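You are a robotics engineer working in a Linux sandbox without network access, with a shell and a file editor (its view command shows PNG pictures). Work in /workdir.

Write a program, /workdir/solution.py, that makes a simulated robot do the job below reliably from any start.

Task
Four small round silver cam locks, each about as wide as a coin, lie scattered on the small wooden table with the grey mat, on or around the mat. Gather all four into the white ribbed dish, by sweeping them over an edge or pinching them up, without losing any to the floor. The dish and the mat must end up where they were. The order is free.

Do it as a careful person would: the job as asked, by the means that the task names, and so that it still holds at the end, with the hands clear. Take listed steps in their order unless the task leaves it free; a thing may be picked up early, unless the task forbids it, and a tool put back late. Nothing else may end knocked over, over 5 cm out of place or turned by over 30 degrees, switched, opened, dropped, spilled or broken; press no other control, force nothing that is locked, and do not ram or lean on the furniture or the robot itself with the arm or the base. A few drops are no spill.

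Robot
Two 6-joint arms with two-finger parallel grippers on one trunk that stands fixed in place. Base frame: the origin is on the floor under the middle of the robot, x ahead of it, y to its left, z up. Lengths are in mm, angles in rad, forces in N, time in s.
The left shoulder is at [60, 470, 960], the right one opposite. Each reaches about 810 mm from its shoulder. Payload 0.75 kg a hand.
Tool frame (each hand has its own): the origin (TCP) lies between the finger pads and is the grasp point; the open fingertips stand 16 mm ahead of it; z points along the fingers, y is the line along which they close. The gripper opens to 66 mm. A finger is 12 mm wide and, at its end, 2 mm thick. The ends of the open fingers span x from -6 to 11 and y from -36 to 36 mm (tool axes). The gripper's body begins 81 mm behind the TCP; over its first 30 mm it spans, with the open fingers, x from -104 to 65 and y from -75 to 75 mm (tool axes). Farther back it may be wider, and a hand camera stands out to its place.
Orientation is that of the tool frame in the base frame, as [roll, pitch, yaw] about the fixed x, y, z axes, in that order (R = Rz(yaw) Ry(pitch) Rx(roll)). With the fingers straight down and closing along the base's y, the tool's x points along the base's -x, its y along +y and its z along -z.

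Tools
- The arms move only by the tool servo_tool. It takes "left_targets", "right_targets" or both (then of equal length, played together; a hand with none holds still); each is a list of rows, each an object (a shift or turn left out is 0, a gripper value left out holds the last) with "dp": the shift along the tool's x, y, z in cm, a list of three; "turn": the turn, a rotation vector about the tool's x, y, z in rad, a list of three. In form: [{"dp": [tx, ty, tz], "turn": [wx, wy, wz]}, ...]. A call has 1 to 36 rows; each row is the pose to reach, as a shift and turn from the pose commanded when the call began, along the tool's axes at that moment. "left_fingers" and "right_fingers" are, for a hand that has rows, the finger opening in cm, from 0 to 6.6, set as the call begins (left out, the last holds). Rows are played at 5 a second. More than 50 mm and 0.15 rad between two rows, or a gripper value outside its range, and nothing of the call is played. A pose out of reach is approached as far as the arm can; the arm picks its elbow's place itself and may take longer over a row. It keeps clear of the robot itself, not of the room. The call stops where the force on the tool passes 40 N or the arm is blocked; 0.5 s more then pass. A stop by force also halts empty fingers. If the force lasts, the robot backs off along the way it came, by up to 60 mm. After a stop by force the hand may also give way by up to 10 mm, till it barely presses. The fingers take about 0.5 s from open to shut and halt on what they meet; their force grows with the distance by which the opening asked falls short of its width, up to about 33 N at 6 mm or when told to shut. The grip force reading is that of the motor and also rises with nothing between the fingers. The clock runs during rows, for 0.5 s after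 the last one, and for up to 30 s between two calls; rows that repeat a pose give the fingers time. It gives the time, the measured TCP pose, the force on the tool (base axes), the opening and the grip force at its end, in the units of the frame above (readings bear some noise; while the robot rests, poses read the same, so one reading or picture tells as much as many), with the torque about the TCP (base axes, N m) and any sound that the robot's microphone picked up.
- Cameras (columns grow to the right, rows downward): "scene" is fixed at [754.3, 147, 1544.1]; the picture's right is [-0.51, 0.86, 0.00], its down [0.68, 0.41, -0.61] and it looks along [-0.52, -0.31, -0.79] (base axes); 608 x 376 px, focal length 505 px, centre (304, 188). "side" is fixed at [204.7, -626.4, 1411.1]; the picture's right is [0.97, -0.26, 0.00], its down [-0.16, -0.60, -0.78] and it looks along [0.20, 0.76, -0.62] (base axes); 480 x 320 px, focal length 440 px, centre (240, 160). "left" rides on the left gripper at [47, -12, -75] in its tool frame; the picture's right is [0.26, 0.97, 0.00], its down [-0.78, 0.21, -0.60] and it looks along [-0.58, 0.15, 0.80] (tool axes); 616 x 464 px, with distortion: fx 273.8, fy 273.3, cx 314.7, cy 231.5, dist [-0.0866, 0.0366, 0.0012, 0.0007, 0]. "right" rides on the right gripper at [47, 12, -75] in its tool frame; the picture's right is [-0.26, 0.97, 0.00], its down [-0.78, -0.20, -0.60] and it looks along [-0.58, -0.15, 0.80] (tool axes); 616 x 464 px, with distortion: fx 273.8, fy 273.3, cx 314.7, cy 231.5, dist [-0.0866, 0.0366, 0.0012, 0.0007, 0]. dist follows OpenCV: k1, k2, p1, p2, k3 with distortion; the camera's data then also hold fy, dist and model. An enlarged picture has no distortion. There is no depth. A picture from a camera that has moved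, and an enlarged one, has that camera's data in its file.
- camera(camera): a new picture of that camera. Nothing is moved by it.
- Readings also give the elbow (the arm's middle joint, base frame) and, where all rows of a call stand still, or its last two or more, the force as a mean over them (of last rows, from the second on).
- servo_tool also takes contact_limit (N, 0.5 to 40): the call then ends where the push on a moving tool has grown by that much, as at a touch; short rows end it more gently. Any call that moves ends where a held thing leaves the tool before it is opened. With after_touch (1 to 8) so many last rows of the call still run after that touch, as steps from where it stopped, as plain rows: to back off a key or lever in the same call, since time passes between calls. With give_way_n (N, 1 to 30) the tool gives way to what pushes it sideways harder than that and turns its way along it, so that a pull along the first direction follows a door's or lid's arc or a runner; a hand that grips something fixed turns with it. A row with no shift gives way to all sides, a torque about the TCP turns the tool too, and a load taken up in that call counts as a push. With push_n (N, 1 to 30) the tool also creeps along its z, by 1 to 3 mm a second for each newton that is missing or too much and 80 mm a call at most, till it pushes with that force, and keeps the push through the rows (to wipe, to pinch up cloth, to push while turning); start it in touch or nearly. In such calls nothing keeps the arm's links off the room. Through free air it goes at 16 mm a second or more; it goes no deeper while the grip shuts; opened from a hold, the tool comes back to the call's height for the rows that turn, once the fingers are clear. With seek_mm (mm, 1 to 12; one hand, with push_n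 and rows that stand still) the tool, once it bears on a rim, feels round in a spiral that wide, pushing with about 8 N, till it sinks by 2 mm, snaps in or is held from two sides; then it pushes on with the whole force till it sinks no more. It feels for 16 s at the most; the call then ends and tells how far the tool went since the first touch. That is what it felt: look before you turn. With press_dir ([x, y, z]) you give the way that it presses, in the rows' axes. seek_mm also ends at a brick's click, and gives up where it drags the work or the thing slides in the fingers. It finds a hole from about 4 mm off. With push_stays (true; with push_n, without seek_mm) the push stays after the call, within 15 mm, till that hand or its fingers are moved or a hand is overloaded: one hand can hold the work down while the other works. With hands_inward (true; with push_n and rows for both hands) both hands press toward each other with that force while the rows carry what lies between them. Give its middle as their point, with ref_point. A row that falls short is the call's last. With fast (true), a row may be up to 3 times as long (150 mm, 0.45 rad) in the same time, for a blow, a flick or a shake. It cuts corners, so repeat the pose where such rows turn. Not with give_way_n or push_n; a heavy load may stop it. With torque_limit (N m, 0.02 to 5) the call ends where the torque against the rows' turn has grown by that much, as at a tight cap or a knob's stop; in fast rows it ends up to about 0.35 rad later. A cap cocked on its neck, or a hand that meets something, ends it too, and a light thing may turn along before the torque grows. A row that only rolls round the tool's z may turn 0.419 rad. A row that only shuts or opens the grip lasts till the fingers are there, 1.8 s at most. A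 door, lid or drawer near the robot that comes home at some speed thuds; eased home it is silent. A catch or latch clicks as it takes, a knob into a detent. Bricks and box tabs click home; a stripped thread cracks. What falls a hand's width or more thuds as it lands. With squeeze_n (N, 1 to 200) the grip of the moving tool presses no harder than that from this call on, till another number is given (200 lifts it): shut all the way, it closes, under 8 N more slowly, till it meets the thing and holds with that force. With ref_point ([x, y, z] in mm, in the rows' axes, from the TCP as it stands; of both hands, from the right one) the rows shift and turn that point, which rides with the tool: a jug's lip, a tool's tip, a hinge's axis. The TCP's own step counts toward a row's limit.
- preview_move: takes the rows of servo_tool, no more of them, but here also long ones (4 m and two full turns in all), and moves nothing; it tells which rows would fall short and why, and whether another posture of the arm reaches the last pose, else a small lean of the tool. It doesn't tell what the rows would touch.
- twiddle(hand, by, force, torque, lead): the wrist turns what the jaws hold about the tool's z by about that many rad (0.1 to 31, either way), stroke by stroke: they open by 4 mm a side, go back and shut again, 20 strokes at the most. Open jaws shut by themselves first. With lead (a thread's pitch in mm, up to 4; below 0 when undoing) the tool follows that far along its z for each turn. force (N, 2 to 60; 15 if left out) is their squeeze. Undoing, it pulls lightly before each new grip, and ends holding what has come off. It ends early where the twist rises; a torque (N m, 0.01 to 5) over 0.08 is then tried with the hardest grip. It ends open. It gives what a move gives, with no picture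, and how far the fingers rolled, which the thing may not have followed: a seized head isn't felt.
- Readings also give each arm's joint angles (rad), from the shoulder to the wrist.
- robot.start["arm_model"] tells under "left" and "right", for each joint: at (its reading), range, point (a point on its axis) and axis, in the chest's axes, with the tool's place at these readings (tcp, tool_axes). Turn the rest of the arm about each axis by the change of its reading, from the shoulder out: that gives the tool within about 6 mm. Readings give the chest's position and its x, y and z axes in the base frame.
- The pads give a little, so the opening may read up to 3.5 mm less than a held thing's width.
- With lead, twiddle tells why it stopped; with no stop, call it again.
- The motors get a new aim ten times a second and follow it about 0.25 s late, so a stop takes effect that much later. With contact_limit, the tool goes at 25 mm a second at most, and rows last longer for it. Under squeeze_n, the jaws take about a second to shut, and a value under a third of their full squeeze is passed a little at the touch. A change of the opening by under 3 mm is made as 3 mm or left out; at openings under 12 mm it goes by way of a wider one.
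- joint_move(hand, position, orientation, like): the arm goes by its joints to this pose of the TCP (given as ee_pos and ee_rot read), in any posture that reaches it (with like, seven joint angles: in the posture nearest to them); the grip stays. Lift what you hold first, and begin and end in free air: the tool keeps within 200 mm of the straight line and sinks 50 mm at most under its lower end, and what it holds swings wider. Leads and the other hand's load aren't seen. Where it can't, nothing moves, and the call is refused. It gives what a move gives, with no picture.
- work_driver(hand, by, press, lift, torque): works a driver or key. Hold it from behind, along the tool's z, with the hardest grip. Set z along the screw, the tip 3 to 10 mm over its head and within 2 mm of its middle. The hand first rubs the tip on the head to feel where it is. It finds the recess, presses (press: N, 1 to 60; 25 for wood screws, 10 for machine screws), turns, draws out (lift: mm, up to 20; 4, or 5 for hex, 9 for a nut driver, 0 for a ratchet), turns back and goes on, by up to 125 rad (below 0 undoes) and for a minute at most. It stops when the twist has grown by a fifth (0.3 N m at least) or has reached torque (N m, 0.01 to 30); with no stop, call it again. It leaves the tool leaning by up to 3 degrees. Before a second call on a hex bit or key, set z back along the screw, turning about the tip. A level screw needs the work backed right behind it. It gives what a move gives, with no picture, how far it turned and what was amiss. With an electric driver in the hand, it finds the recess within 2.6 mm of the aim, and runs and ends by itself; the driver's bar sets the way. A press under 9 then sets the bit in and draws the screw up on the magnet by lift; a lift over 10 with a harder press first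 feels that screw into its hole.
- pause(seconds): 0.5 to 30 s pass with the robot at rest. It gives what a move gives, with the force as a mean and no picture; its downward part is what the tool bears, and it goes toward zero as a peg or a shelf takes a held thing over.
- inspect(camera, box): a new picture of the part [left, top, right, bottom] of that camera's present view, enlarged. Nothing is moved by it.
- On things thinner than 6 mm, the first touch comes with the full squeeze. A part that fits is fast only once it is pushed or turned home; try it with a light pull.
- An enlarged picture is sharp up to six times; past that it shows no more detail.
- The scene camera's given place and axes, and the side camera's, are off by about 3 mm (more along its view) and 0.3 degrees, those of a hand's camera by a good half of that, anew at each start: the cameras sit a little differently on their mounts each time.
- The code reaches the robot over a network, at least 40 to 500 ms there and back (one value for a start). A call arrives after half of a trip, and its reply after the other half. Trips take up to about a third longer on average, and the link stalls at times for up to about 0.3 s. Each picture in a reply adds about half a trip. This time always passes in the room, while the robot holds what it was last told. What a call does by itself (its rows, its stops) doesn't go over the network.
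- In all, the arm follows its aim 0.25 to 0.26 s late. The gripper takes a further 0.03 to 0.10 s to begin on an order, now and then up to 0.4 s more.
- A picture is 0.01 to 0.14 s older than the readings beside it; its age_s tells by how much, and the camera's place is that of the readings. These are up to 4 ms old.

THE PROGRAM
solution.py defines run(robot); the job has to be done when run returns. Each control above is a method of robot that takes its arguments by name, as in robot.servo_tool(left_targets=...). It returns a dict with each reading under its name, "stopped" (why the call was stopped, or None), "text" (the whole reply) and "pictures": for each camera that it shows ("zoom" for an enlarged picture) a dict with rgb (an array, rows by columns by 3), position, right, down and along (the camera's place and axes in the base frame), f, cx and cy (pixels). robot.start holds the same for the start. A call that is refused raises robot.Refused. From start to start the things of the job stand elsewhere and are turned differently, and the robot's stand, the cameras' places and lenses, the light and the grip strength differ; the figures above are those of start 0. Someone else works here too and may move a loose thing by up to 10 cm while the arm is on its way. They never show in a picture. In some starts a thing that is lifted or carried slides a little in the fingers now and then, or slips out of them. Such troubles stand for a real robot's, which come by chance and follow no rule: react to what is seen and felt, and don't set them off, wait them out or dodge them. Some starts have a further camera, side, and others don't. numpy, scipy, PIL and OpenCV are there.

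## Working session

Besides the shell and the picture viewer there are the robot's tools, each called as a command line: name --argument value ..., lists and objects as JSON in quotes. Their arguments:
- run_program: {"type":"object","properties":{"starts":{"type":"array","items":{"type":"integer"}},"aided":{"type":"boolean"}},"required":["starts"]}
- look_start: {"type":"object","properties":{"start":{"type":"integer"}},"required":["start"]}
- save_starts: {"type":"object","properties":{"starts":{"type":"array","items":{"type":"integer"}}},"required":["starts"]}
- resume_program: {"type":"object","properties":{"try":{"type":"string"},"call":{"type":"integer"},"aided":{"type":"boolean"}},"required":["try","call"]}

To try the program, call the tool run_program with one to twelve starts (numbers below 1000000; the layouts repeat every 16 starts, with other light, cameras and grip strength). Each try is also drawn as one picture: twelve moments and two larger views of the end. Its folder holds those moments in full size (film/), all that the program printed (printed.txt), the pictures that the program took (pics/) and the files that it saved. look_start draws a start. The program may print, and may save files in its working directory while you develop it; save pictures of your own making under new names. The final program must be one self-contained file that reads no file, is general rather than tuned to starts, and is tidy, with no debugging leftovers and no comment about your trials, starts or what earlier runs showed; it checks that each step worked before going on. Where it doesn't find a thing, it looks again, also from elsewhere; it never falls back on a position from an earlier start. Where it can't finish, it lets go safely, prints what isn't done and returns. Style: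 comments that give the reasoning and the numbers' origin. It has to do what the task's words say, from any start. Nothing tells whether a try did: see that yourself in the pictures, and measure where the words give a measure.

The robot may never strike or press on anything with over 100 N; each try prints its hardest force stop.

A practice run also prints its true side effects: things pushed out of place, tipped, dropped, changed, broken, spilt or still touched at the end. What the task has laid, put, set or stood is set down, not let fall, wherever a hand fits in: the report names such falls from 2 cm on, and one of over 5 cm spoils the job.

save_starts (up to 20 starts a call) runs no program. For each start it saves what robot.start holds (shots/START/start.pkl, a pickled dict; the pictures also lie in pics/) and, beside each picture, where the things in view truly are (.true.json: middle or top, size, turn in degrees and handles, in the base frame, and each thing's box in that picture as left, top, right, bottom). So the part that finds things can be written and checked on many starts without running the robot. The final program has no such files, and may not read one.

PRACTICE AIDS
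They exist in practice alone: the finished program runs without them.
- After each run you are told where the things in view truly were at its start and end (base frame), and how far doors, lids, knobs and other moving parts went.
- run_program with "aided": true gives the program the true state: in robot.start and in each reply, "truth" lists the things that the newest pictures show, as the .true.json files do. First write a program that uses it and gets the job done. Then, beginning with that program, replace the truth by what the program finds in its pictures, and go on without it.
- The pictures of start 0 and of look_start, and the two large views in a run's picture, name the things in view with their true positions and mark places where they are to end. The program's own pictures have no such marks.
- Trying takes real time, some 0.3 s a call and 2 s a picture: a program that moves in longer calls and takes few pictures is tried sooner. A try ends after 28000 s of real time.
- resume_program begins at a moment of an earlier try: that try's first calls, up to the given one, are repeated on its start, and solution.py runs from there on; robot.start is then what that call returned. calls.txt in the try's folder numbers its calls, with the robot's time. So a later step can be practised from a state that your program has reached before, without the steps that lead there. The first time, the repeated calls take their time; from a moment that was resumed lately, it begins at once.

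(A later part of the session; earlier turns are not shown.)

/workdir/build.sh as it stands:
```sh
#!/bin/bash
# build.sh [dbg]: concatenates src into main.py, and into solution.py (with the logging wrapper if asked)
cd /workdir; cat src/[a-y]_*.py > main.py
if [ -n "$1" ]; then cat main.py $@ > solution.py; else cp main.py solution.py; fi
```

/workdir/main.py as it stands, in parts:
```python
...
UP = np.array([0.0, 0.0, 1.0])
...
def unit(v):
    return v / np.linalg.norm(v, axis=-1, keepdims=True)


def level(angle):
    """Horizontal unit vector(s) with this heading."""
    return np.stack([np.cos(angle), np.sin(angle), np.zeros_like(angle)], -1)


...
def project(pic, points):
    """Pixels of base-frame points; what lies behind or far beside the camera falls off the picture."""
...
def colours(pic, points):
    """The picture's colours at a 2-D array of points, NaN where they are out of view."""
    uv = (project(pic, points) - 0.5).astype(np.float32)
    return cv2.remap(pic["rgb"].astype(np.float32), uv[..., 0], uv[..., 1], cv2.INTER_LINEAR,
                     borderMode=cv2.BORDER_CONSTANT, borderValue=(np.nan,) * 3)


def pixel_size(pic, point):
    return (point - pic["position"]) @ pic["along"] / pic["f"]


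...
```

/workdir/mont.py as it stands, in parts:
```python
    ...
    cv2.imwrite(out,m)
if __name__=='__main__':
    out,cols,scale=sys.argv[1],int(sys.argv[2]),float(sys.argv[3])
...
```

run_program --starts '[19,22,37,44]' --aided true

```text
start 19: the program crashed; ended at 202 s after 100 calls; force stops 0; side effects: cam on the floor; cam on the floor; picture: runs/008_start19/film.png
truly, at the start (base frame, mm): cam lock middle [590.0, 10.0, 794.0], turned -90.0 degrees; ramekin middle [520.0, -110.0, 803.0], turned 0.0 degrees; cam lock middle [550.0, 70.0, 794.0], turned -90.0 degrees; cam lock middle [500.0, 10.0, 794.0], turned -90.0 degrees; cam lock middle [460.0, 70.0, 794.0], turned -90.0 degrees; heatproof iron mat middle [550.0, 50.0, 784.0], turned -90.0 degrees; lift platform middle [579.0, -20.0, 760.0], slid to -0.0 (shut 0.0, open 500.0)
truly, at the end (base frame, mm): cam lock middle [381.0, 88.0, 786.0], turned -131.0 degrees; ramekin middle [520.0, -110.0, 803.0], turned 0.0 degrees; cam lock middle [414.0, 191.0, 788.0], turned -111.0 degrees; cam lock middle [-85.0, -1093.0, 8.0], turned -172.0 degrees; heatproof iron mat middle [551.0, 50.0, 784.0], turned -90.0 degrees
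truly, parts that move: lift platform slides from 0 (shut) to 500 (open) mm: -0 at the start, -0 to -0 on the way, -0 at the end; cabinet lift crank turns from 0 (shut) to 360 (open) degrees: -0 at the start, -0 to -0 on the way, -0 at the end
ight_ee_pos: [-72.2, -1059.6, 610.3]
right_ee_rot: [3.128, 0.544, 1.337]
right_force: [3.4, 14.7, 11.1]
right_ft_torque: [0.42, -0.09, 0.05]
right_width: 34.0
right_grip_force: 0.1
right_joint angles: [-1.794, 1.223, 0.0, 1.196, 0.049, 0.18, -0.042]
right_elbow: [-6.9, -765.1, 1005.9]
right hand out of reach, approached as far as the arm can: row 11 (row 11: joint 2 at its end (1 is at the shoulder); short by 20.0 mm and 0.0 rad)
right joints allow a turn about the tool's z of: [3.142, -2.967]
chest position: [0.1, -0.1, 959.8]
chest axes: [[1.0, 0.0, 0.0], [0.0, 1.0, 0.0], [0.0, 0.0, 1.0]]
[99] t201.4 r to [  -84. -1087.    47.] miss rtz [-29.    5.1 563.7] rot 2.9 q4 1.20 F [-15.   0.  11.] w 34.0 lead [   -7   984  -876 -1406  -192  1393]
   # target [  -85. -1093.     8.]
Traceback (most recent call last):
  File "solution.py", line 598, in move
    _move(self, tcp, axes, *a, **k)
    ~~~~~^^^^^^^^^^^^^^^^^^^^^^^^^^
  File "solution.py", line 352, in move
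    self.play(commands + commands[-1:] * 2, **options)
    ~~~~~~~~~^^^^^^^^^^^^^^^^^^^^^^^^^^^^^^^^^^^^^^^^^
  File "solution.py", line 331, in play
    reply = self.robot.servo_tool(**{self.side + "_targets": rows}, **options)
  File "solution.py", line 589, in call
    r = getattr(s.robot, name)(**k); s.n += 1
Refused: row 1 steps farther than a row can; nothing moved

During handling of the above exception, another exception occurred:

Traceback (most recent call last):
  File "solution.py", line 607, in run
    _run(Spy(robot))
    ~~~~^^^^^^^^^^^^
  File "solution.py", line 575, in run
    Job(robot).work()
    ~~~~~~~~~~~~~~~^^
  File "solution.py", line 650, in work
    arm.move(arm.tcp + 70 * UP, axes); self.park(arm)
    ~~~~~~~~^^^^^^^^^^^^^^^^^^^^^^^^^
  File "solution.py", line 601, in move
    print("[%d] t%.1f %s to" % (self.robot.n, r["clock"], self.side[0]), np.round(tcp), "miss rtz", B @ (self.tcp - tcp), "rot %.1f" % np.degrees(np.linalg.norm(turn_between(axes, self.axes))),
                                              ~^^^^^^^^^
TypeError: 'NoneType' object is not subscriptable

start 22: the program ran to its end; ended at 228 s after 115 calls; force stops 0; side effects: none; picture: runs/008_start22/film.png
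truly, at the start (base frame, mm): cam lock middle [578.0, -20.0, 794.0], turned -90.0 degrees; ramekin middle [508.0, -140.0, 803.0], turned 0.0 degrees; cam lock middle [538.0, 40.0, 794.0], turned -90.0 degrees; cam lock middle [488.0, -20.0, 794.0], turned -90.0 degrees; cam lock middle [448.0, 40.0, 794.0], turned -90.0 degrees; lift platform middle [567.0, -50.0, 760.0], slid to -0.0 (shut 0.0, open 500.0); heatproof iron mat middle [538.0, 20.0, 784.0], turned -90.0 degrees
truly, at the end (base frame, mm): cam lock middle [424.0, 34.0, 796.0], turned 75.0 degrees; ramekin middle [508.0, -140.0, 803.0], turned 0.0 degrees; cam lock middle [377.0, 168.0, 786.0], turned 128.0 degrees; cam lock middle [177.0, -84.0, 53.0], turned -75.0 degrees; cam lock middle [533.0, 12.0, 794.0], turned -7.0 degrees
truly, parts that move: lift platform slides from 0 (shut) to 500 (open) mm: -0 at the start, -0 to -0 on the way, -0 at the end; cabinet lift crank turns from 0 (shut) to 360 (open) degrees: -0 at the start, -0 to -0 on the way, -0 at the end
ne', 'box': [203, 280, 359, 376]}
   [92] inspect {'camera': 'scene', 'box': [129, 283, 279, 376]}
   [93] camera {'camera': 'side'}
   [94] inspect {'camera': 'side', 'box': [190, 64, 330, 157]}
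   [95] inspect {'camera': 'side', 'box': [202, 130, 351, 229]}
   [96] inspect {'camera': 'side', 'box': [260, 49, 398, 141]}
   [97] inspect {'camera': 'side', 'box': [274, 114, 421, 212]}
[98] t192.1 l to [455.  66. 871.] miss rtz [1.2 1.2 2. ] rot 0.3 q4 1.12 F [-24.  -1.  -1.] w 33.7 lead [ 1  3  4 -5 -7  6]
   # target [459.  62. 794.]
   [99] inspect {'camera': 'left', 'box': [230, 49, 396, 174]}
[100] t194.8 l to [460.  61. 831.] miss rtz [1.  0.9 2.9] rot 0.4 q4 1.12 F [ 4. -0.  6.] w 33.7 lead [ 1  9 10 -3 -8 -1]
   # target [459.  62. 794.]
   [101] inspect {'camera': 'left', 'box': [255, 94, 375, 185]}
[102] t197.5 l to [461.  61. 904.] miss rtz [-0.3 -0.9  1.4] rot 0.3 q4 1.01 F [-3.  0. -9.] w 33.7 lead [ -1 -36  -6  -5  -1  -5]
[103] t201.4 l to [ 250.  235. 1050.] miss rtz [-2.1  2.6  7.3] rot 1.9 q4 1.92 F [15.  0.  4.] w 33.7 lead [  6 -11   6  -6   3   0]
[104] t205.0 l to [373. 172. 871.] miss rtz [-1.5  0.6  0.7] rot 0.1 q4 1.85 F [-14.  -1.   3.] w 33.7 lead [  2  13 -10  -8  -7  11]
   # target [377. 168. 786.]
   [105] inspect {'camera': 'left', 'box': [237, 53, 393, 171]}
[106] t207.7 l to [378. 167. 823.] miss rtz [-1.6  0.1 -0.5] rot 0.3 q4 1.86 F [-2.  1.  6.] w 33.7 lead [ 0 13  4 -6 -5  1]
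   # target [377. 168. 786.]
   [107] inspect {'camera': 'left', 'box': [256, 106, 373, 195]}
[108] t210.4 l to [377. 168. 893.] miss rtz [ 2.1 -0.8  4.5] rot 1.0 q4 1.79 F [ -0.  -1. -10.] w 33.7 lead [  1 -29  -6  -7   3   2]
[109] t213.6 l to [ 250.  235. 1050.] miss rtz [-1.4  2.3  5.3] rot 1.5 q4 1.92 F [ 4.  2. -7.] w 33.7 lead [  4 -11 -11  -2   8   0]
[110] t218.3 r to [415.  22. 872.] miss rtz [-0.8  0.  -0.3] rot 0.3 q4 1.05 F [-24.  -1.  -1.] w 34.0 lead [ 2  7 -8  3 -1 -6]
   # target [424.  34. 796.]
   [111] inspect {'camera': 'right', 'box': [229, 51, 389, 171]}
[112] t221.0 r to [423.  33. 834.] miss rtz [0.3 0.2 0.7] rot 0.2 q4 0.98 F [-19.   1.   3.] w 34.0 lead [  2   5  -1   3 -14   0]
   # target [424.  34. 796.]
   [113] inspect {'camera': 'right', 'box': [248, 93, 364, 181]}
[114] t223.7 r to [423.  33. 905.] miss rtz [0.4 0.7 2.4] rot 0.3 q4 0.87 F [-3. -2. -8.] w 34.0 lead [  1 -36  -1   3  -2   6]
[115] t227.9 r to [ 250. -235. 1050.] miss rtz [-2.4  0.3  5.1] rot 1.7 q4 1.92 F [13.  2.  3.] w 34.0 lead [-3 -8  1  2 12 -6]

start 37: the program crashed; ended at 78 s after 46 calls; force stops 0; side effects: cam is still touched; picture: runs/008_start37/film.png
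truly, at the start (base frame, mm): cam lock middle [640.0, 109.0, 794.0], turned -90.0 degrees; ramekin middle [570.0, -11.0, 803.0], turned 0.0 degrees; cam lock middle [600.0, 169.0, 794.0], turned -90.0 degrees; cam lock middle [550.0, 109.0, 794.0], turned -90.0 degrees; cam lock middle [510.0, 169.0, 794.0], turned -90.0 degrees; heatproof iron mat middle [600.0, 149.0, 784.0], turned -90.0 degrees; lift platform middle [629.0, 79.0, 760.0], slid to -0.0 (shut 0.0, open 500.0)
truly, at the end (base frame, mm): cam lock middle [640.0, 109.0, 794.0], turned -90.0 degrees; ramekin middle [570.0, -11.0, 803.0], turned 0.0 degrees; cam lock middle [600.0, 169.0, 794.0], turned -90.0 degrees; cam lock middle [513.0, 100.0, 944.0], turned -144.0 degrees; cam lock middle [521.0, 167.0, 794.0], turned -96.0 degrees; heatproof iron mat middle [600.0, 149.0, 784.0], turned -90.0 degrees; lift platform middle [629.0, 79.0, 760.0], slid to -0.0 (shut 0.0, open 500.0)
truly, parts that move: lift platform slides from 0 (shut) to 500 (open) mm: -0 at the start, -0 to -0 on the way, -0 at the end; cabinet lift crank turns from 0 (shut) to 360 (open) degrees: -0 at the start, -0 to -0 on the way, -0 at the end
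1.0 l to [550. 120. 815.] miss rtz [-2.6  4.8  5.7] rot 1.8 q4 1.56 F [-15.   1.   5.] w 34.1 lead [   4   43   19  143  -75 -137]
[37] t63.1 l to [550. 120. 803.] miss rtz [-3.4  3.2  4.2] rot 1.8 q4 1.57 F [ 1. -1.  6.] w 34.1 lead [   2   43   27  171  -67 -163]
   [38] inspect {'camera': 'left', 'box': [235, 117, 382, 228]}
   [40] inspect {'camera': 'left', 'box': [233, 118, 381, 229]}
   # held [ 1.3 -0.  19.9] 13.60
[41] t68.2 l to [549. 125. 864.] miss rtz [-0.3  1.6  9.2] rot 1.7 q4 1.55 F [-1. -1. -8.] w 13.6 lead [  -7  -13   37  108  -65 -107]
[42] t69.8 l to [549. 125. 864.] miss rtz [-0.8  6.   4.3] rot 1.7 q4 1.56 F [ 2. -1.  5.] w 13.6 lead [ -1  33  44  92 -71 -89]
[43] t71.2 l to [549. 125. 864.] miss rtz [-2.7  4.7  2.5] rot 2.1 q4 1.56 F [-1.  0.  6.] w 13.6 lead [  5  34  44  93 -78 -86]
[44] t73.3 l to [549. 131. 936.] miss rtz [2.6 1.3 8.1] rot 1.3 q4 1.47 F [ 1. -1. -8.] w 13.6 lead [ -5 -25  57  61 -72 -58]
[45] t77.5 l to [505. 114. 944.] miss rtz [ 1.  -0.1  8.6] rot 1.5 q4 1.70 F [19.  0. -3.] w 13.6 lead [  -4  -14   63  105  -87 -102]
[45] t77.5 l to [505. 114. 944.] miss rtz [ 1.  -0.1  8.6] rot 68.0 q4 1.70 F [19.  0. -3.] w 13.6 lead [  -4  -14   63  105  -87 -102]
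Traceback (most recent call last):
  File "solution.py", line 607, in run
    _run(Spy(robot))
    ~~~~^^^^^^^^^^^^
  File "solution.py", line 575, in run
    Job(robot).work()
    ~~~~~~~~~~~~~~~^^
  File "solution.py", line 630, in work
    arm.move(spot + 150 * UP, R, tune=False, step=25)
    ~~~~~~~~^^^^^^^^^^^^^^^^^^^^^^^^^^^^^^^^^^^^^^^^^
  File "solution.py", line 598, in move
    _move(self, tcp, axes, *a, **k)
    ~~~~~^^^^^^^^^^^^^^^^^^^^^^^^^^
  File "solution.py", line 352, in move
    self.play(commands + commands[-1:] * 2, **options)
    ~~~~~~~~~^^^^^^^^^^^^^^^^^^^^^^^^^^^^^^^^^^^^^^^^^
  File "solution.py", line 331, in play
    reply = self.robot.servo_tool(**{self.side + "_targets": rows}, **options)
  File "solution.py", line 589, in call
    r = getattr(s.robot, name)(**k); s.n += 1
Refused: row 3 steps farther than a row can; nothing moved

start 44: the program crashed; ended at 218 s after 106 calls; force stops 0; side effects: cam on the floor; picture: runs/008_start44/film.png
truly, at the start (base frame, mm): cam lock middle [590.0, 21.0, 794.0], turned -90.0 degrees; ramekin middle [520.0, -99.0, 803.0], turned 0.0 degrees; cam lock middle [550.0, 81.0, 794.0], turned -90.0 degrees; cam lock middle [500.0, 21.0, 794.0], turned -90.0 degrees; cam lock middle [460.0, 81.0, 794.0], turned -90.0 degrees; heatproof iron mat middle [550.0, 61.0, 784.0], turned -90.0 degrees; lift platform middle [579.0, -9.0, 760.0], slid to -0.0 (shut 0.0, open 500.0)
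truly, at the end (base frame, mm): ramekin middle [520.0, -99.0, 803.0], turned 0.0 degrees; cam lock middle [490.0, 199.0, 786.0], turned 140.0 degrees; cam lock middle [404.0, 47.0, 786.0], turned 154.0 degrees; cam lock middle [498.0, 117.0, 796.0], turned 72.0 degrees; heatproof iron mat middle [550.0, 60.0, 784.0], turned -90.0 degrees
truly, parts that move: lift platform slides from 0 (shut) to 500 (open) mm: -0 at the start, -0 to -0 on the way, -0 at the end; cabinet lift crank turns from 0 (shut) to 360 (open) degrees: -0 at the start, -0 to -0 on the way, -0 at the end
, -390.6, 932.8]
right_ee_rot: [3.121, 0.281, -0.79]
right_force: [5.2, -0.1, 8.7]
right_ft_torque: [-0.28, -0.27, -0.03]
right_width: 34.0
right_grip_force: 0.0
right_joint angles: [2.641, -0.925, 0.0, 2.709, -0.066, 1.082, 0.309]
right_elbow: [238.9, -568.2, 1188.0]
right hand out of reach, approached as far as the arm can: row 19 (row 19: the arm would meet the robot's body; short by 24.0 mm and 0.105 rad)
right joints allow a turn about the tool's z of: [2.618, -2.967]
chest position: [-0.1, -0.1, 960.0]
chest axes: [[1.0, 0.0, 0.0], [0.0, 1.0, 0.0], [0.0, 0.0, 1.0]]
[105] t217.2 r to [-232. -473.  872.] miss rtz [ -98.  -163.5   60.6] rot 45.5 q4 2.71 F [-4. -3.  9.] w 34.0 lead [ 515  762 -224   69 -603 -310]
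   # target [-247. -473.    8.]
Traceback (most recent call last):
  File "solution.py", line 598, in move
    _move(self, tcp, axes, *a, **k)
    ~~~~~^^^^^^^^^^^^^^^^^^^^^^^^^^
  File "solution.py", line 352, in move
    self.play(commands + commands[-1:] * 2, **options)
    ~~~~~~~~~^^^^^^^^^^^^^^^^^^^^^^^^^^^^^^^^^^^^^^^^^
  File "solution.py", line 331, in play
    reply = self.robot.servo_tool(**{self.side + "_targets": rows}, **options)
  File "solution.py", line 589, in call
    r = getattr(s.robot, name)(**k); s.n += 1
Refused: row 1 steps farther than a row can; nothing moved

During handling of the above exception, another exception occurred:

Traceback (most recent call last):
  File "solution.py", line 607, in run
    _run(Spy(robot))
    ~~~~^^^^^^^^^^^^
  File "solution.py", line 575, in run
    Job(robot).work()
    ~~~~~~~~~~~~~~~^^
  File "solution.py", line 648, in work
    arm.move(pinch_tcp(lock, axes) + 26 * UP, axes, step=10)
    ~~~~~~~~^^^^^^^^^^^^^^^^^^^^^^^^^^^^^^^^^^^^^^^^^^^^^^^^
  File "solution.py", line 601, in move
    print("[%d] t%.1f %s to" % (self.robot.n, r["clock"], self.side[0]), np.round(tcp), "miss rtz", B @ (self.tcp - tcp), "rot %.1f" % np.degrees(np.linalg.norm(turn_between(axes, self.axes))),
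                                              ~^^^^^^^^^
TypeError: 'NoneType' object is not subscriptable
```

```bash
cd /workdir && grep -v "inspect\|camera" runs/008_start37/printed.txt | cut -c1-200 | head -70; python3 - <<'E'
import pickle,numpy as np
from PIL import Image
ims=[]
for s in (19,22,44):
    L=pickle.load(open(f'runs/008_start{s}/log.pkl','rb'))
    for i,e in enumerate(L):
        if e[0]=='note' and e[1][0]=='target' and i+1<len(L) and L[i+1][0]=='inspect' and e[1][1][2]>700:
            ims.append(L[i+1][2]['pictures']['zoom']['rgb'][:462]); print(s,e[1][1],[o['tilt'] for o in L[i+1][2]['truth'] if np.linalg.norm(o['centre']-e[1][1])<3])
ims=[np.array(Image.fromarray(i).resize((370,278))) for i in ims]
while len(ims)%4: ims.append(ims[0]*0)
Image.fromarray(np.vstack([np.hstack(ims[i:i+4]) for i in range(0,len(ims),4)])).save('v/m.png')
E
```

```text
[1] t3.2 l to [ 250.  235. 1050.] miss rtz [-2.4  0.5  6.6] rot 1.6 q4 1.92 F [12.  2.  4.] w 66.0 lead [  0 -11   7  10  -2  -7]
[2] t6.3 r to [ 250. -235. 1050.] miss rtz [-3.3  0.6  4.9] rot 1.3 q4 1.92 F [14.  2.  7.] w 66.0 lead [ -1 -11   2  -2  -2   0]
[7] t10.6 l to [481. 189. 872.] miss rtz [-0.6 -0.2  2. ] rot 0.3 q4 2.00 F [-11.  -1.   4.] w 34.1 lead [ -4  13 -12  34  -5 -35]
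   # lock 0.8844016 0.98 [516.  175.7 789.7] [ 6.   6.7 -4.3]
[9] t13.2 l to [509. 181. 826.] miss rtz [1.5 2.8 2.1] rot 0.6 q4 1.88 F [-12.  -0.   6.] w 34.1 lead [  -2   12   -3  531   -9 -532]
   # lock 0.84803104 0.96 [516.2 174.9 791.4] [ 0.2 -0.8  1.7]
TEXT clock: 14.7
left_ee_pos: [508.5, 183.4, 817.4]
left_ee_rot: [3.133, 0.724, 2.557]
left_force: [3.3, -0.4, 5.0]
left_ft_torque: [0.17, 0.36, -0.13]
left_width: 34.1
left_grip_force: 0.1
left_joint angles: [0.569, 0.518, 0.0, 1.895, 0.257, 0.005, -0.269]
left_elbow: [228.9, 362.1, 1190.8]
left hand out of reach, approached as far as the arm can: row 4 (row 4: the arm can't take that pose from this posture; short by 5.0 mm and 0.017 rad)
right_ee_pos: [246.8, -238.0, 1054.1]
right_ee_rot: [3.136, 0.173, -2.252]
right_force: [4.9, 8.1, 3.3]
right_ft_torque: [-0.18, 0.04, -0.05]
right_width: 66.0
right_grip_force: 0.1
right_joint angles: [0.888, -0.316, 0.0, 1.929, 0.007, 1.356, -0.003]
right_elbow: [37.0, -498.1, 1263.9]
left joints allow a turn about the tool's z of: [6.109, -6.109]
chest position: [-0.1, -0.0, 959.9]
chest axes: [[1.0, 0.0, 0.0], [0.0, 1.0, 0.0], [0.0, 0.0, 1.0]]
[11] t14.7 l to [509. 180. 816.] miss rtz [-2.4  2.9  1.8] rot 0.9 q4 1.89 F [3. 1. 5.] w 34.1 lead [    3    21     7  1656    13 -1658]
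[12] t16.0 l to [509. 180. 816.] miss rtz [-0.9  1.5  2. ] rot 0.8 q4 1.89 F [-11.  -0.   6.] w 34.1 lead [    0    24    -3  1956    14 -1957]
TEXT clock: 17.0
left_ee_pos: [509.8, 183.1, 816.2]
left_ee_rot: [3.128, 0.721, 2.55]
left_force: [-5.2, 2.7, 4.5]
left_ft_torque: [0.03, 0.12, 0.02]
left_width: 34.1
left_grip_force: 0.0
left_joint angles: [0.567, 0.524, 0.0, 1.888, 0.216, 0.009, -0.236]
left_elbow: [230.0, 361.9, 1189.9]
left hand out of reach, approached as far as the arm can: row 2 (row 2: the arm can't take that pose from this posture; short by 3.0 mm and 0.017 rad)
right_ee_pos: [246.7, -238.2, 1054.1]
right_ee_rot: [3.136, 0.175, -2.252]
right_force: [4.4, 6.7, 2.6]
right_ft_torque: [-0.13, 0.05, 0.01]
right_width: 66.0
right_grip_force: 0.0
right_joint angles: [0.888, -0.316, 0.0, 1.929, 0.007, 1.356, -0.003]
right_elbow: [37.0, -498.1, 1263.9]
left joints allow a turn about the tool's z of: [4.887, -4.014]
chest position: [-0.1, -0.0, 959.9]
chest axes: [[1.0, 0.0, 0.0], [0.0, 1.0, 0.0], [0.0, 0.0, 1.0]]
[13] t17.0 l to [509. 180. 804.] miss rtz [-1.2  3.3 12.6] rot 1.0 q4 1.89 F [-6. -1.  4.] w 34.1 lead [    0    56    11  2524    43 -2521]
   # held [ 7.9 -0.  24.4] 0.00
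[17] t22.6 l to [510. 184. 872.] miss rtz [ 2.1  2.3 23.3] rot 1.3 q4 1.84 F [ 1. -1. -9.] w 0.0 lead [  -7    3   30  167  -70 -166]
[18] t24.4 l to [510. 184. 872.] miss rtz [ 1.6  3.4 13.8] rot 1.6 q4 1.85 F [ 2. -1.  6.] w 0.0 lead [  -8   44   39  190  -76 -192]
[19] t25.9 l to [510. 184. 872.] miss rtz [-2.8  5.4  8.6] rot 2.0 q4 1.87 F [ 3. -1.  5.] w 0.0 lead [  -7   48   34  208  -75 -207]
[20] t28.1 l to [510. 190. 950.] miss rtz [ 0.1  3.3 16.8] rot 1.1 q4 1.77 F [  0.  -2. -10.] w 0.0 lead [ -7  -4  41  72 -70 -65]
[21] t32.1 l to [540. 194. 944.] miss rtz [2.8 1.5 9.7] rot 1.0 q4 1.70 F [-14.  -1.   1.] w 0.0 lead [-10  30  41  70 -74 -68]
[22] t35.0 l to [540. 194. 944.] miss rtz [-1.6  2.3  2.5] rot 1.8 q4 1.72 F [1. 0. 3.] w 0.0 lead [ -8  28  48  66 -74 -65]
[23] t37.4 l to [530. 200. 863.] miss rtz [-4.6  4.7  5.6] rot 1.9 q4 1.87 F [ 2. -1.  6.] w 0.0 lead [  -7   48   29  209  -74 -208]
[25] t41.8 l to [540. 194. 944.] miss rtz [ 0.4  4.1 14.4] rot 1.5 q4 1.71 F [ -0.  -0. -10.] w 34.1 lead [ -8  -9  40  87 -69 -88]
[26] t44.7 l to [540. 194. 944.] miss rtz [-1.8  2.9  5.8] rot 1.5 q4 1.72 F [ 2. -1.  6.] w 34.1 lead [ -7  35  48  59 -77 -51]
[27] t48.5 l to [ 250.  235. 1050.] miss rtz [ 1.2 -5.4 15.4] rot 0.6 q4 1.85 F [14.  2.  3.] w 34.1 lead [-19 -33  87  29 -65 -29]
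[30] t53.0 l to [522. 130. 872.] miss rtz [0.7 7.2 8.2] rot 1.5 q4 1.67 F [-14.   2.   3.] w 34.1 lead [  0  37  29  74 -76 -70]
   # lock 0.92613053 0.99 [555.7 115.7 789.6] [ 5.7  6.7 -4.4]
[32] t55.7 l to [549. 121. 826.] miss rtz [-0.4  4.   6.3] rot 1.5 q4 1.56 F [-12.  -2.   4.] w 34.1 lead [  -2   38   24  121  -69 -118]
   # lock 0.8568431 0.97 [556.7 115.3 790.6] [ 1.  -0.4  1. ]
[34] t57.9 l to [550. 120. 815.] miss rtz [-3.2  4.4  5.2] rot 1.8 q4 1.57 F [3. 0. 5.] w 34.1 lead [  -2   43   32  146  -72 -143]
[35] t59.4 l to [550. 120. 815.] miss rtz [-4.9  5.7  3.2] rot 2.0 q4 1.58 F [0. 0. 6.] w 34.1 lead [   0   44   25  155  -64 -145]
[36] t61.0 l to [550. 120. 815.] miss rtz [-2.6  4.8  5.7] rot 1.8 q4 1.56 F [-15.   1.   5.] w 34.1 lead [   4   43   19  143  -75 -137]
[37] t63.1 l to [550. 120. 803.] miss rtz [-3.4  3.2  4.2] rot 1.8 q4 1.57 F [ 1. -1.  6.] w 34.1 lead [   2   43   27  171  -67 -163]
22 [459.  62. 794.] [180]
22 [459.  62. 794.] []
22 [377. 168. 786.] [0]
22 [377. 168. 786.] [0]
22 [424.  34. 796.] [90]
22 [424.  34. 796.] [90]
44 [434. 202. 786.] [0]
44 [434. 202. 786.] []
```

View /workdir/v/m.png

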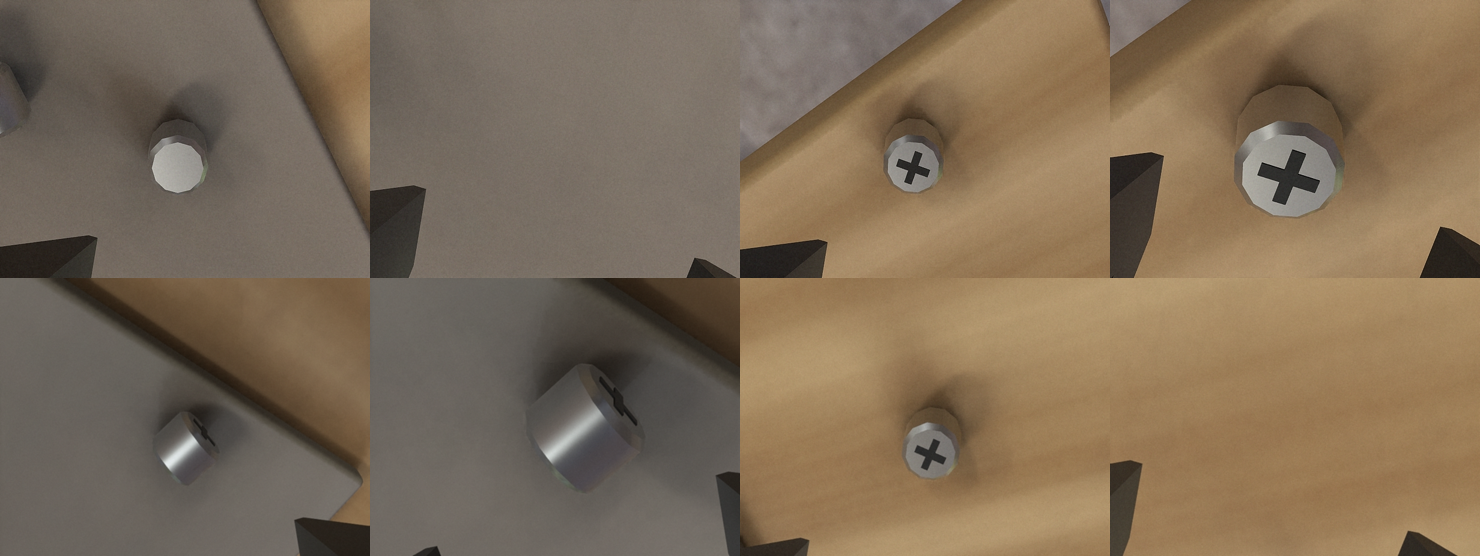

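```bash
cd /workdir && cat > t5.py <<'E'
import pickle,glob,time,sys
from main import *
from PIL import Image
np.set_printoptions(suppress=True,linewidth=200,precision=1)
FACE_RADIUS,CHAMFER=6.2,1.3
def edge_field(rgb, sigma, step):
    """Sharp edges as complex numbers: twice their direction, and a length that levels off at 1."""
    seen = np.isfinite(rgb[..., 0])
    nearest = ndimage.distance_transform_edt(~seen, return_distances=False, return_indices=True) if not seen.all() else None
    shade = np.log((rgb if nearest is None else rgb[tuple(nearest)]) + 10)
    shade = cv2.GaussianBlur(shade, (0, 0), sigma / step) - cv2.GaussianBlur(shade, (0, 0), 3 * sigma / step)
    gy, gx = np.gradient(shade, axis=(0, 1))
    twice, power = ((gx + 1j * gy) ** 2).sum(-1), (gx ** 2 + gy ** 2).sum(-1)
    return twice / (power + 4 * np.median(power[seen]) + 1e-9) * seen

def lock_edges(axis, sight, across, distance):
    """Outline and near face's rim of a lock, as complex places across the line of sight"""
    ring = Rotation.align_vectors([axis], [UP])[0].apply(level(np.arange(48) * np.pi / 24))
    near = -np.sign(axis @ sight) * axis
    rings = [r * ring + h * near for r, h in ((FACE_RADIUS*.977, 6), (7.5*.977, 6 - CHAMFER), (7.5*.977, CHAMFER - 6), (FACE_RADIUS*.977, -6))]
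    flat = np.array([(p @ across) / (1 + p @ sight / distance) for p in rings])
    hull = flat.ravel()[cv2.convexHull(np.float32(np.c_[flat.real.ravel(), flat.imag.ravel()]), returnPoints=False)[:, 0]]
    places, ways = [], []
    for line in (hull, flat[0]) if abs(axis @ sight) > 0.25 else (hull,):
        line = np.r_[line, line[0]]
        length = np.r_[0, np.cumsum(abs(np.diff(line)))]
        line = np.interp(np.arange(0, length[-1], 0.5), length, line)
        places.append(line); ways.append(np.roll(line, 1) - np.roll(line, -1))
    places, ways = np.concatenate(places), np.concatenate(ways)
    return places, -(ways / abs(ways)) ** 2

def fit_outline(pic, middle, reach=6, scales=(1.0,), axes=None):
    sight = middle - pic["position"]; distance = np.linalg.norm(sight); sight = sight / distance
    right = unit(np.cross(sight, pic["down"])); across = right + 1j * np.cross(sight, right)
    step = 0.2; g = np.arange(-round((reach + 13) / step), round((reach + 13) / step) + 1) * step
    plane = g + 1j * g[:, None]
    rgb = colours(pic, middle + plane.real[..., None] * across.real + plane.imag[..., None] * across.imag)
    if np.isfinite(rgb).mean() < 0.5: return 0, middle, UP
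    field = edge_field(rgb, max(0.25, 0.8 * pixel_size(pic, middle)), step)
    spectrum = np.fft.fft2(field); best = (0, middle, UP)
    for axis in axes if axes is not None else [UP, *level(np.arange(12) * np.pi / 12)]:
        places, ways = lock_edges(axis, sight, across, distance)
        for scale in scales:
            kernel = np.zeros_like(field)
            np.add.at(kernel, (np.round(places.imag * scale / step).astype(int), np.round(places.real * scale / step).astype(int)), ways / len(ways))
            score = np.fft.ifft2(spectrum * np.fft.fft2(kernel).conj()).real * (abs(plane) <= reach)
            at = np.unravel_index(score.argmax(), score.shape)
            if score[at] > best[0]:
                best = (score[at], pic["position"] + (middle + (plane[at] * across.conj()).real - pic["position"]) / scale, axis)
    return best
if __name__=="__main__":
  E=[]
  for f in sorted(glob.glob('runs/00[78]*/log.pkl')):
    L=pickle.load(open(f,'rb'))
    for i,e in enumerate(L):
        if e[0]!='inspect' or e[1]['camera'] in('scene','side') or i+1>=len(L): continue
        pic=e[2]['pictures']['zoom']
        if L[i+1][0]=='note' and L[i+1][1][0]=='lock':
            ref=L[i+1][1][3]; t=time.time()
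            s,p,ax=fit_outline(pic,ref+np.random.uniform(-2,2,3),6)
            s2,p2,ax=fit_outline(pic,p,2,np.arange(.9,1.1,.01),[ax])
            d=np.linalg.norm(ref-pic['position']); v=unit(ref-pic['position']); er=p2-ref
            print(f[5:16],'d %.0f'%d,'score %.2f %.2f'%(s,s2),'up' if ax[2] else 'LYING','along %.1f across %.1f'%(er@v,np.linalg.norm(er-v*(er@v))),'%.2fs'%(time.time()-t)); E.append((er@v,s2))
        if L[i-1][0]=='note' and L[i-1][1][0]=='target' and L[i-1][1][1][2]>700:
            ref=L[i-1][1][1]; s,p,ax=fit_outline(pic,ref,14); s2,p2,ax=fit_outline(pic,p,2,np.arange(.9,1.1,.01),[ax]); print('  target',ref,'%.2f %.2f'%(s,s2),p2-ref,ax)
  print(np.mean(E,0),np.std(E,0))
E
./build.sh; python3 t5.py
```

```text
007_start1/ d 155 score 0.68 0.67 up along -0.8 across 0.0 0.05s
007_start1/ d 155 score 0.62 0.61 up along 7.3 across 0.5 0.05s
007_start1/ d 116 score 0.69 0.68 up along -2.9 across 0.3 0.05s
007_start1/ d 157 score 0.68 0.69 up along 0.8 across 0.2 0.04s
007_start1/ d 116 score 0.67 0.73 up along -6.4 across 0.4 0.05s
007_start1/ d 156 score 0.68 0.72 up along -2.2 across 0.1 0.04s
007_start1/ d 115 score 0.69 0.70 up along -1.1 across 0.1 0.05s
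007_start1/ d 159 score 0.73 0.78 up along -4.2 across 0.3 0.04s
007_start1/ d 114 score 0.74 0.84 up along -4.4 across 0.3 0.05s
008_start19 d 163 score 0.86 0.85 up along -1.6 across 0.1 0.05s
008_start19 d 112 score 0.75 0.85 up along -1.0 across 0.2 0.05s
008_start19 d 160 score 0.84 0.85 up along -1.6 across 0.1 0.04s
008_start19 d 113 score 0.81 0.85 up along -0.7 across 0.1 0.05s
008_start19 d 161 score 0.84 0.84 up along -1.6 across 0.1 0.04s
008_start19 d 113 score 0.62 0.77 up along -2.3 across 0.1 0.05s
008_start19 d 161 score 0.83 0.83 up along -1.1 across 0.1 0.04s
008_start19 d 112 score 0.82 0.84 up along -2.4 across 0.1 0.05s
008_start22 d 159 score 0.76 0.75 up along -2.4 across 0.1 0.05s
008_start22 d 114 score 0.76 0.76 up along -1.4 across 0.1 0.05s
008_start22 d 157 score 0.74 0.75 up along -0.4 across 0.2 0.04s
008_start22 d 114 score 0.67 0.75 up along -1.4 across 0.2 0.05s
008_start22 d 159 score 0.69 0.72 up along -1.7 across 0.3 0.04s
008_start22 d 113 score 0.70 0.71 up along -1.6 across 0.1 0.05s
008_start22 d 157 score 0.69 0.72 up along -2.4 across 0.2 0.05s
008_start22 d 112 score 0.76 0.76 up along -1.5 across 0.2 0.05s
  target [459.  62. 794.] 0.72 0.72 [-3.6 -2.4 -2.5] [0. 0. 1.]
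  target [459.  62. 794.] 0.14 0.19 [-5.4 -9.6 13.3] [0.7 0.7 0. ]
  target [377. 168. 786.] 0.74 0.75 [-4.4 -1.9  2.4] [0. 0. 1.]
  target [377. 168. 786.] 0.72 0.77 [-2.8 -0.4  1.5] [0. 0. 1.]
  target [424.  34. 796.] 0.54 0.56 [  7.4   6.5 -12.2] [-1.   0.3  0. ]
  target [424.  34. 796.] 0.52 0.59 [ 1.   6.9 -7.1] [-1.   0.3  0. ]
008_start37 d 165 score 0.69 0.77 up along -4.1 across 0.3 0.05s
008_start37 d 111 score 0.81 0.82 up along -1.6 across 0.1 0.05s
008_start37 d 168 score 0.82 0.85 up along -3.8 across 0.2 0.04s
008_start37 d 116 score 0.81 0.81 up along -2.3 across 0.2 0.05s
008_start44 d 166 score 0.72 0.75 up along -2.8 across 0.4 0.05s
008_start44 d 112 score 0.76 0.75 up along -0.7 across 0.4 0.05s
008_start44 d 165 score 0.75 0.74 up along 0.3 across 0.5 0.05s
008_start44 d 113 score 0.71 0.73 up along -1.0 across 0.5 0.05s
008_start44 d 166 score 0.76 0.76 up along -0.2 across 0.4 0.04s
008_start44 d 111 score 0.73 0.72 up along -2.4 across 0.3 0.05s
008_start44 d 166 score 0.74 0.75 up along -2.6 across 0.4 0.04s
008_start44 d 112 score 0.70 0.72 up along -2.0 across 0.3 0.05s
  target [434. 202. 786.] 0.71 0.68 [ 3.1  1.7 -0.9] [0. 0. 1.]
  target [434. 202. 786.] 0.13 0.13 [ -1.2 -13.6   2.4] [0.3 1.  0. ]
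[-1.7  0.8] [2.  0.1]
```

```bash
cd /workdir && cat > t6.py <<'E'
from t5 import *
ims=[]
L=pickle.load(open('runs/008_start22/log.pkl','rb'))
for i,e in enumerate(L):
    if e[0]=='note' and e[1][0]=='lock': print(e[1][3:],L[i-1][1])
    if e[0]=='inspect' and L[i-1][0]=='note' and L[i-1][1][0]=='target':
        pic=e[2]['pictures']['zoom']; ref=L[i-1][1][1]; s,p,ax=fit_outline(pic,ref,14); s2,p2,ax=fit_outline(pic,p,2,np.arange(.9,1.1,.01),[ax])
        if s<.4: continue
        k=3; im=cv2.resize(pic['rgb'],None,fx=k,fy=k,interpolation=cv2.INTER_CUBIC)
        ring=Rotation.align_vectors([ax],[UP])[0].apply(level(np.arange(24)*np.pi/12))
        for r,h in((6.06,6),(7.33,4.7),(7.33,-4.7),(6.06,-6)):
            for u in project(pic,p2+r*ring+h*ax): cv2.circle(im,(int(u[0]*k),int(u[1]*k)),2,(255,0,0),-1)
        c=project(pic,p2)*k; h=int(12/pixel_size(pic,p2)*k); im=cv2.getRectSubPix(im,(2*h,2*h),tuple(c)); ims.append(cv2.resize(im,(500,500)))
ims.append(ims[0]*0)
Image.fromarray(np.vstack([np.hstack(ims[:3]),np.hstack(ims[3:6])])).save('v/m.png')
E
python3 t6.py
```

```text
(array([448.1,  42.2, 795.1]), array([0.1, 2.2, 1.1])) {'camera': 'left', 'box': [264, 32, 388, 126]}
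(array([449.7,  42.9, 795.2]), array([1.7, 0.7, 0.1])) {'camera': 'left', 'box': [270, 105, 372, 183]}
(array([488.2, -17.8, 795.5]), array([0.2, 2.2, 1.5])) {'camera': 'left', 'box': [258, 49, 381, 142]}
(array([489.3, -17.2, 795.2]), array([ 1.1,  0.6, -0.3])) {'camera': 'left', 'box': [273, 102, 376, 180]}
(array([538.4,  42.1, 794.7]), array([-0.6,  2.1,  0.7])) {'camera': 'left', 'box': [261, 43, 386, 137]}
(array([539.6,  43.4, 794.7]), array([1.2, 1.2, 0. ])) {'camera': 'left', 'box': [271, 106, 374, 184]}
(array([577.7, -18.3, 794.8]), array([-1.3,  1.7,  0.8])) {'camera': 'left', 'box': [261, 41, 387, 136]}
(array([578.8, -17.1, 795.2]), array([1.2, 1.2, 0.5])) {'camera': 'left', 'box': [272, 107, 374, 184]}
```

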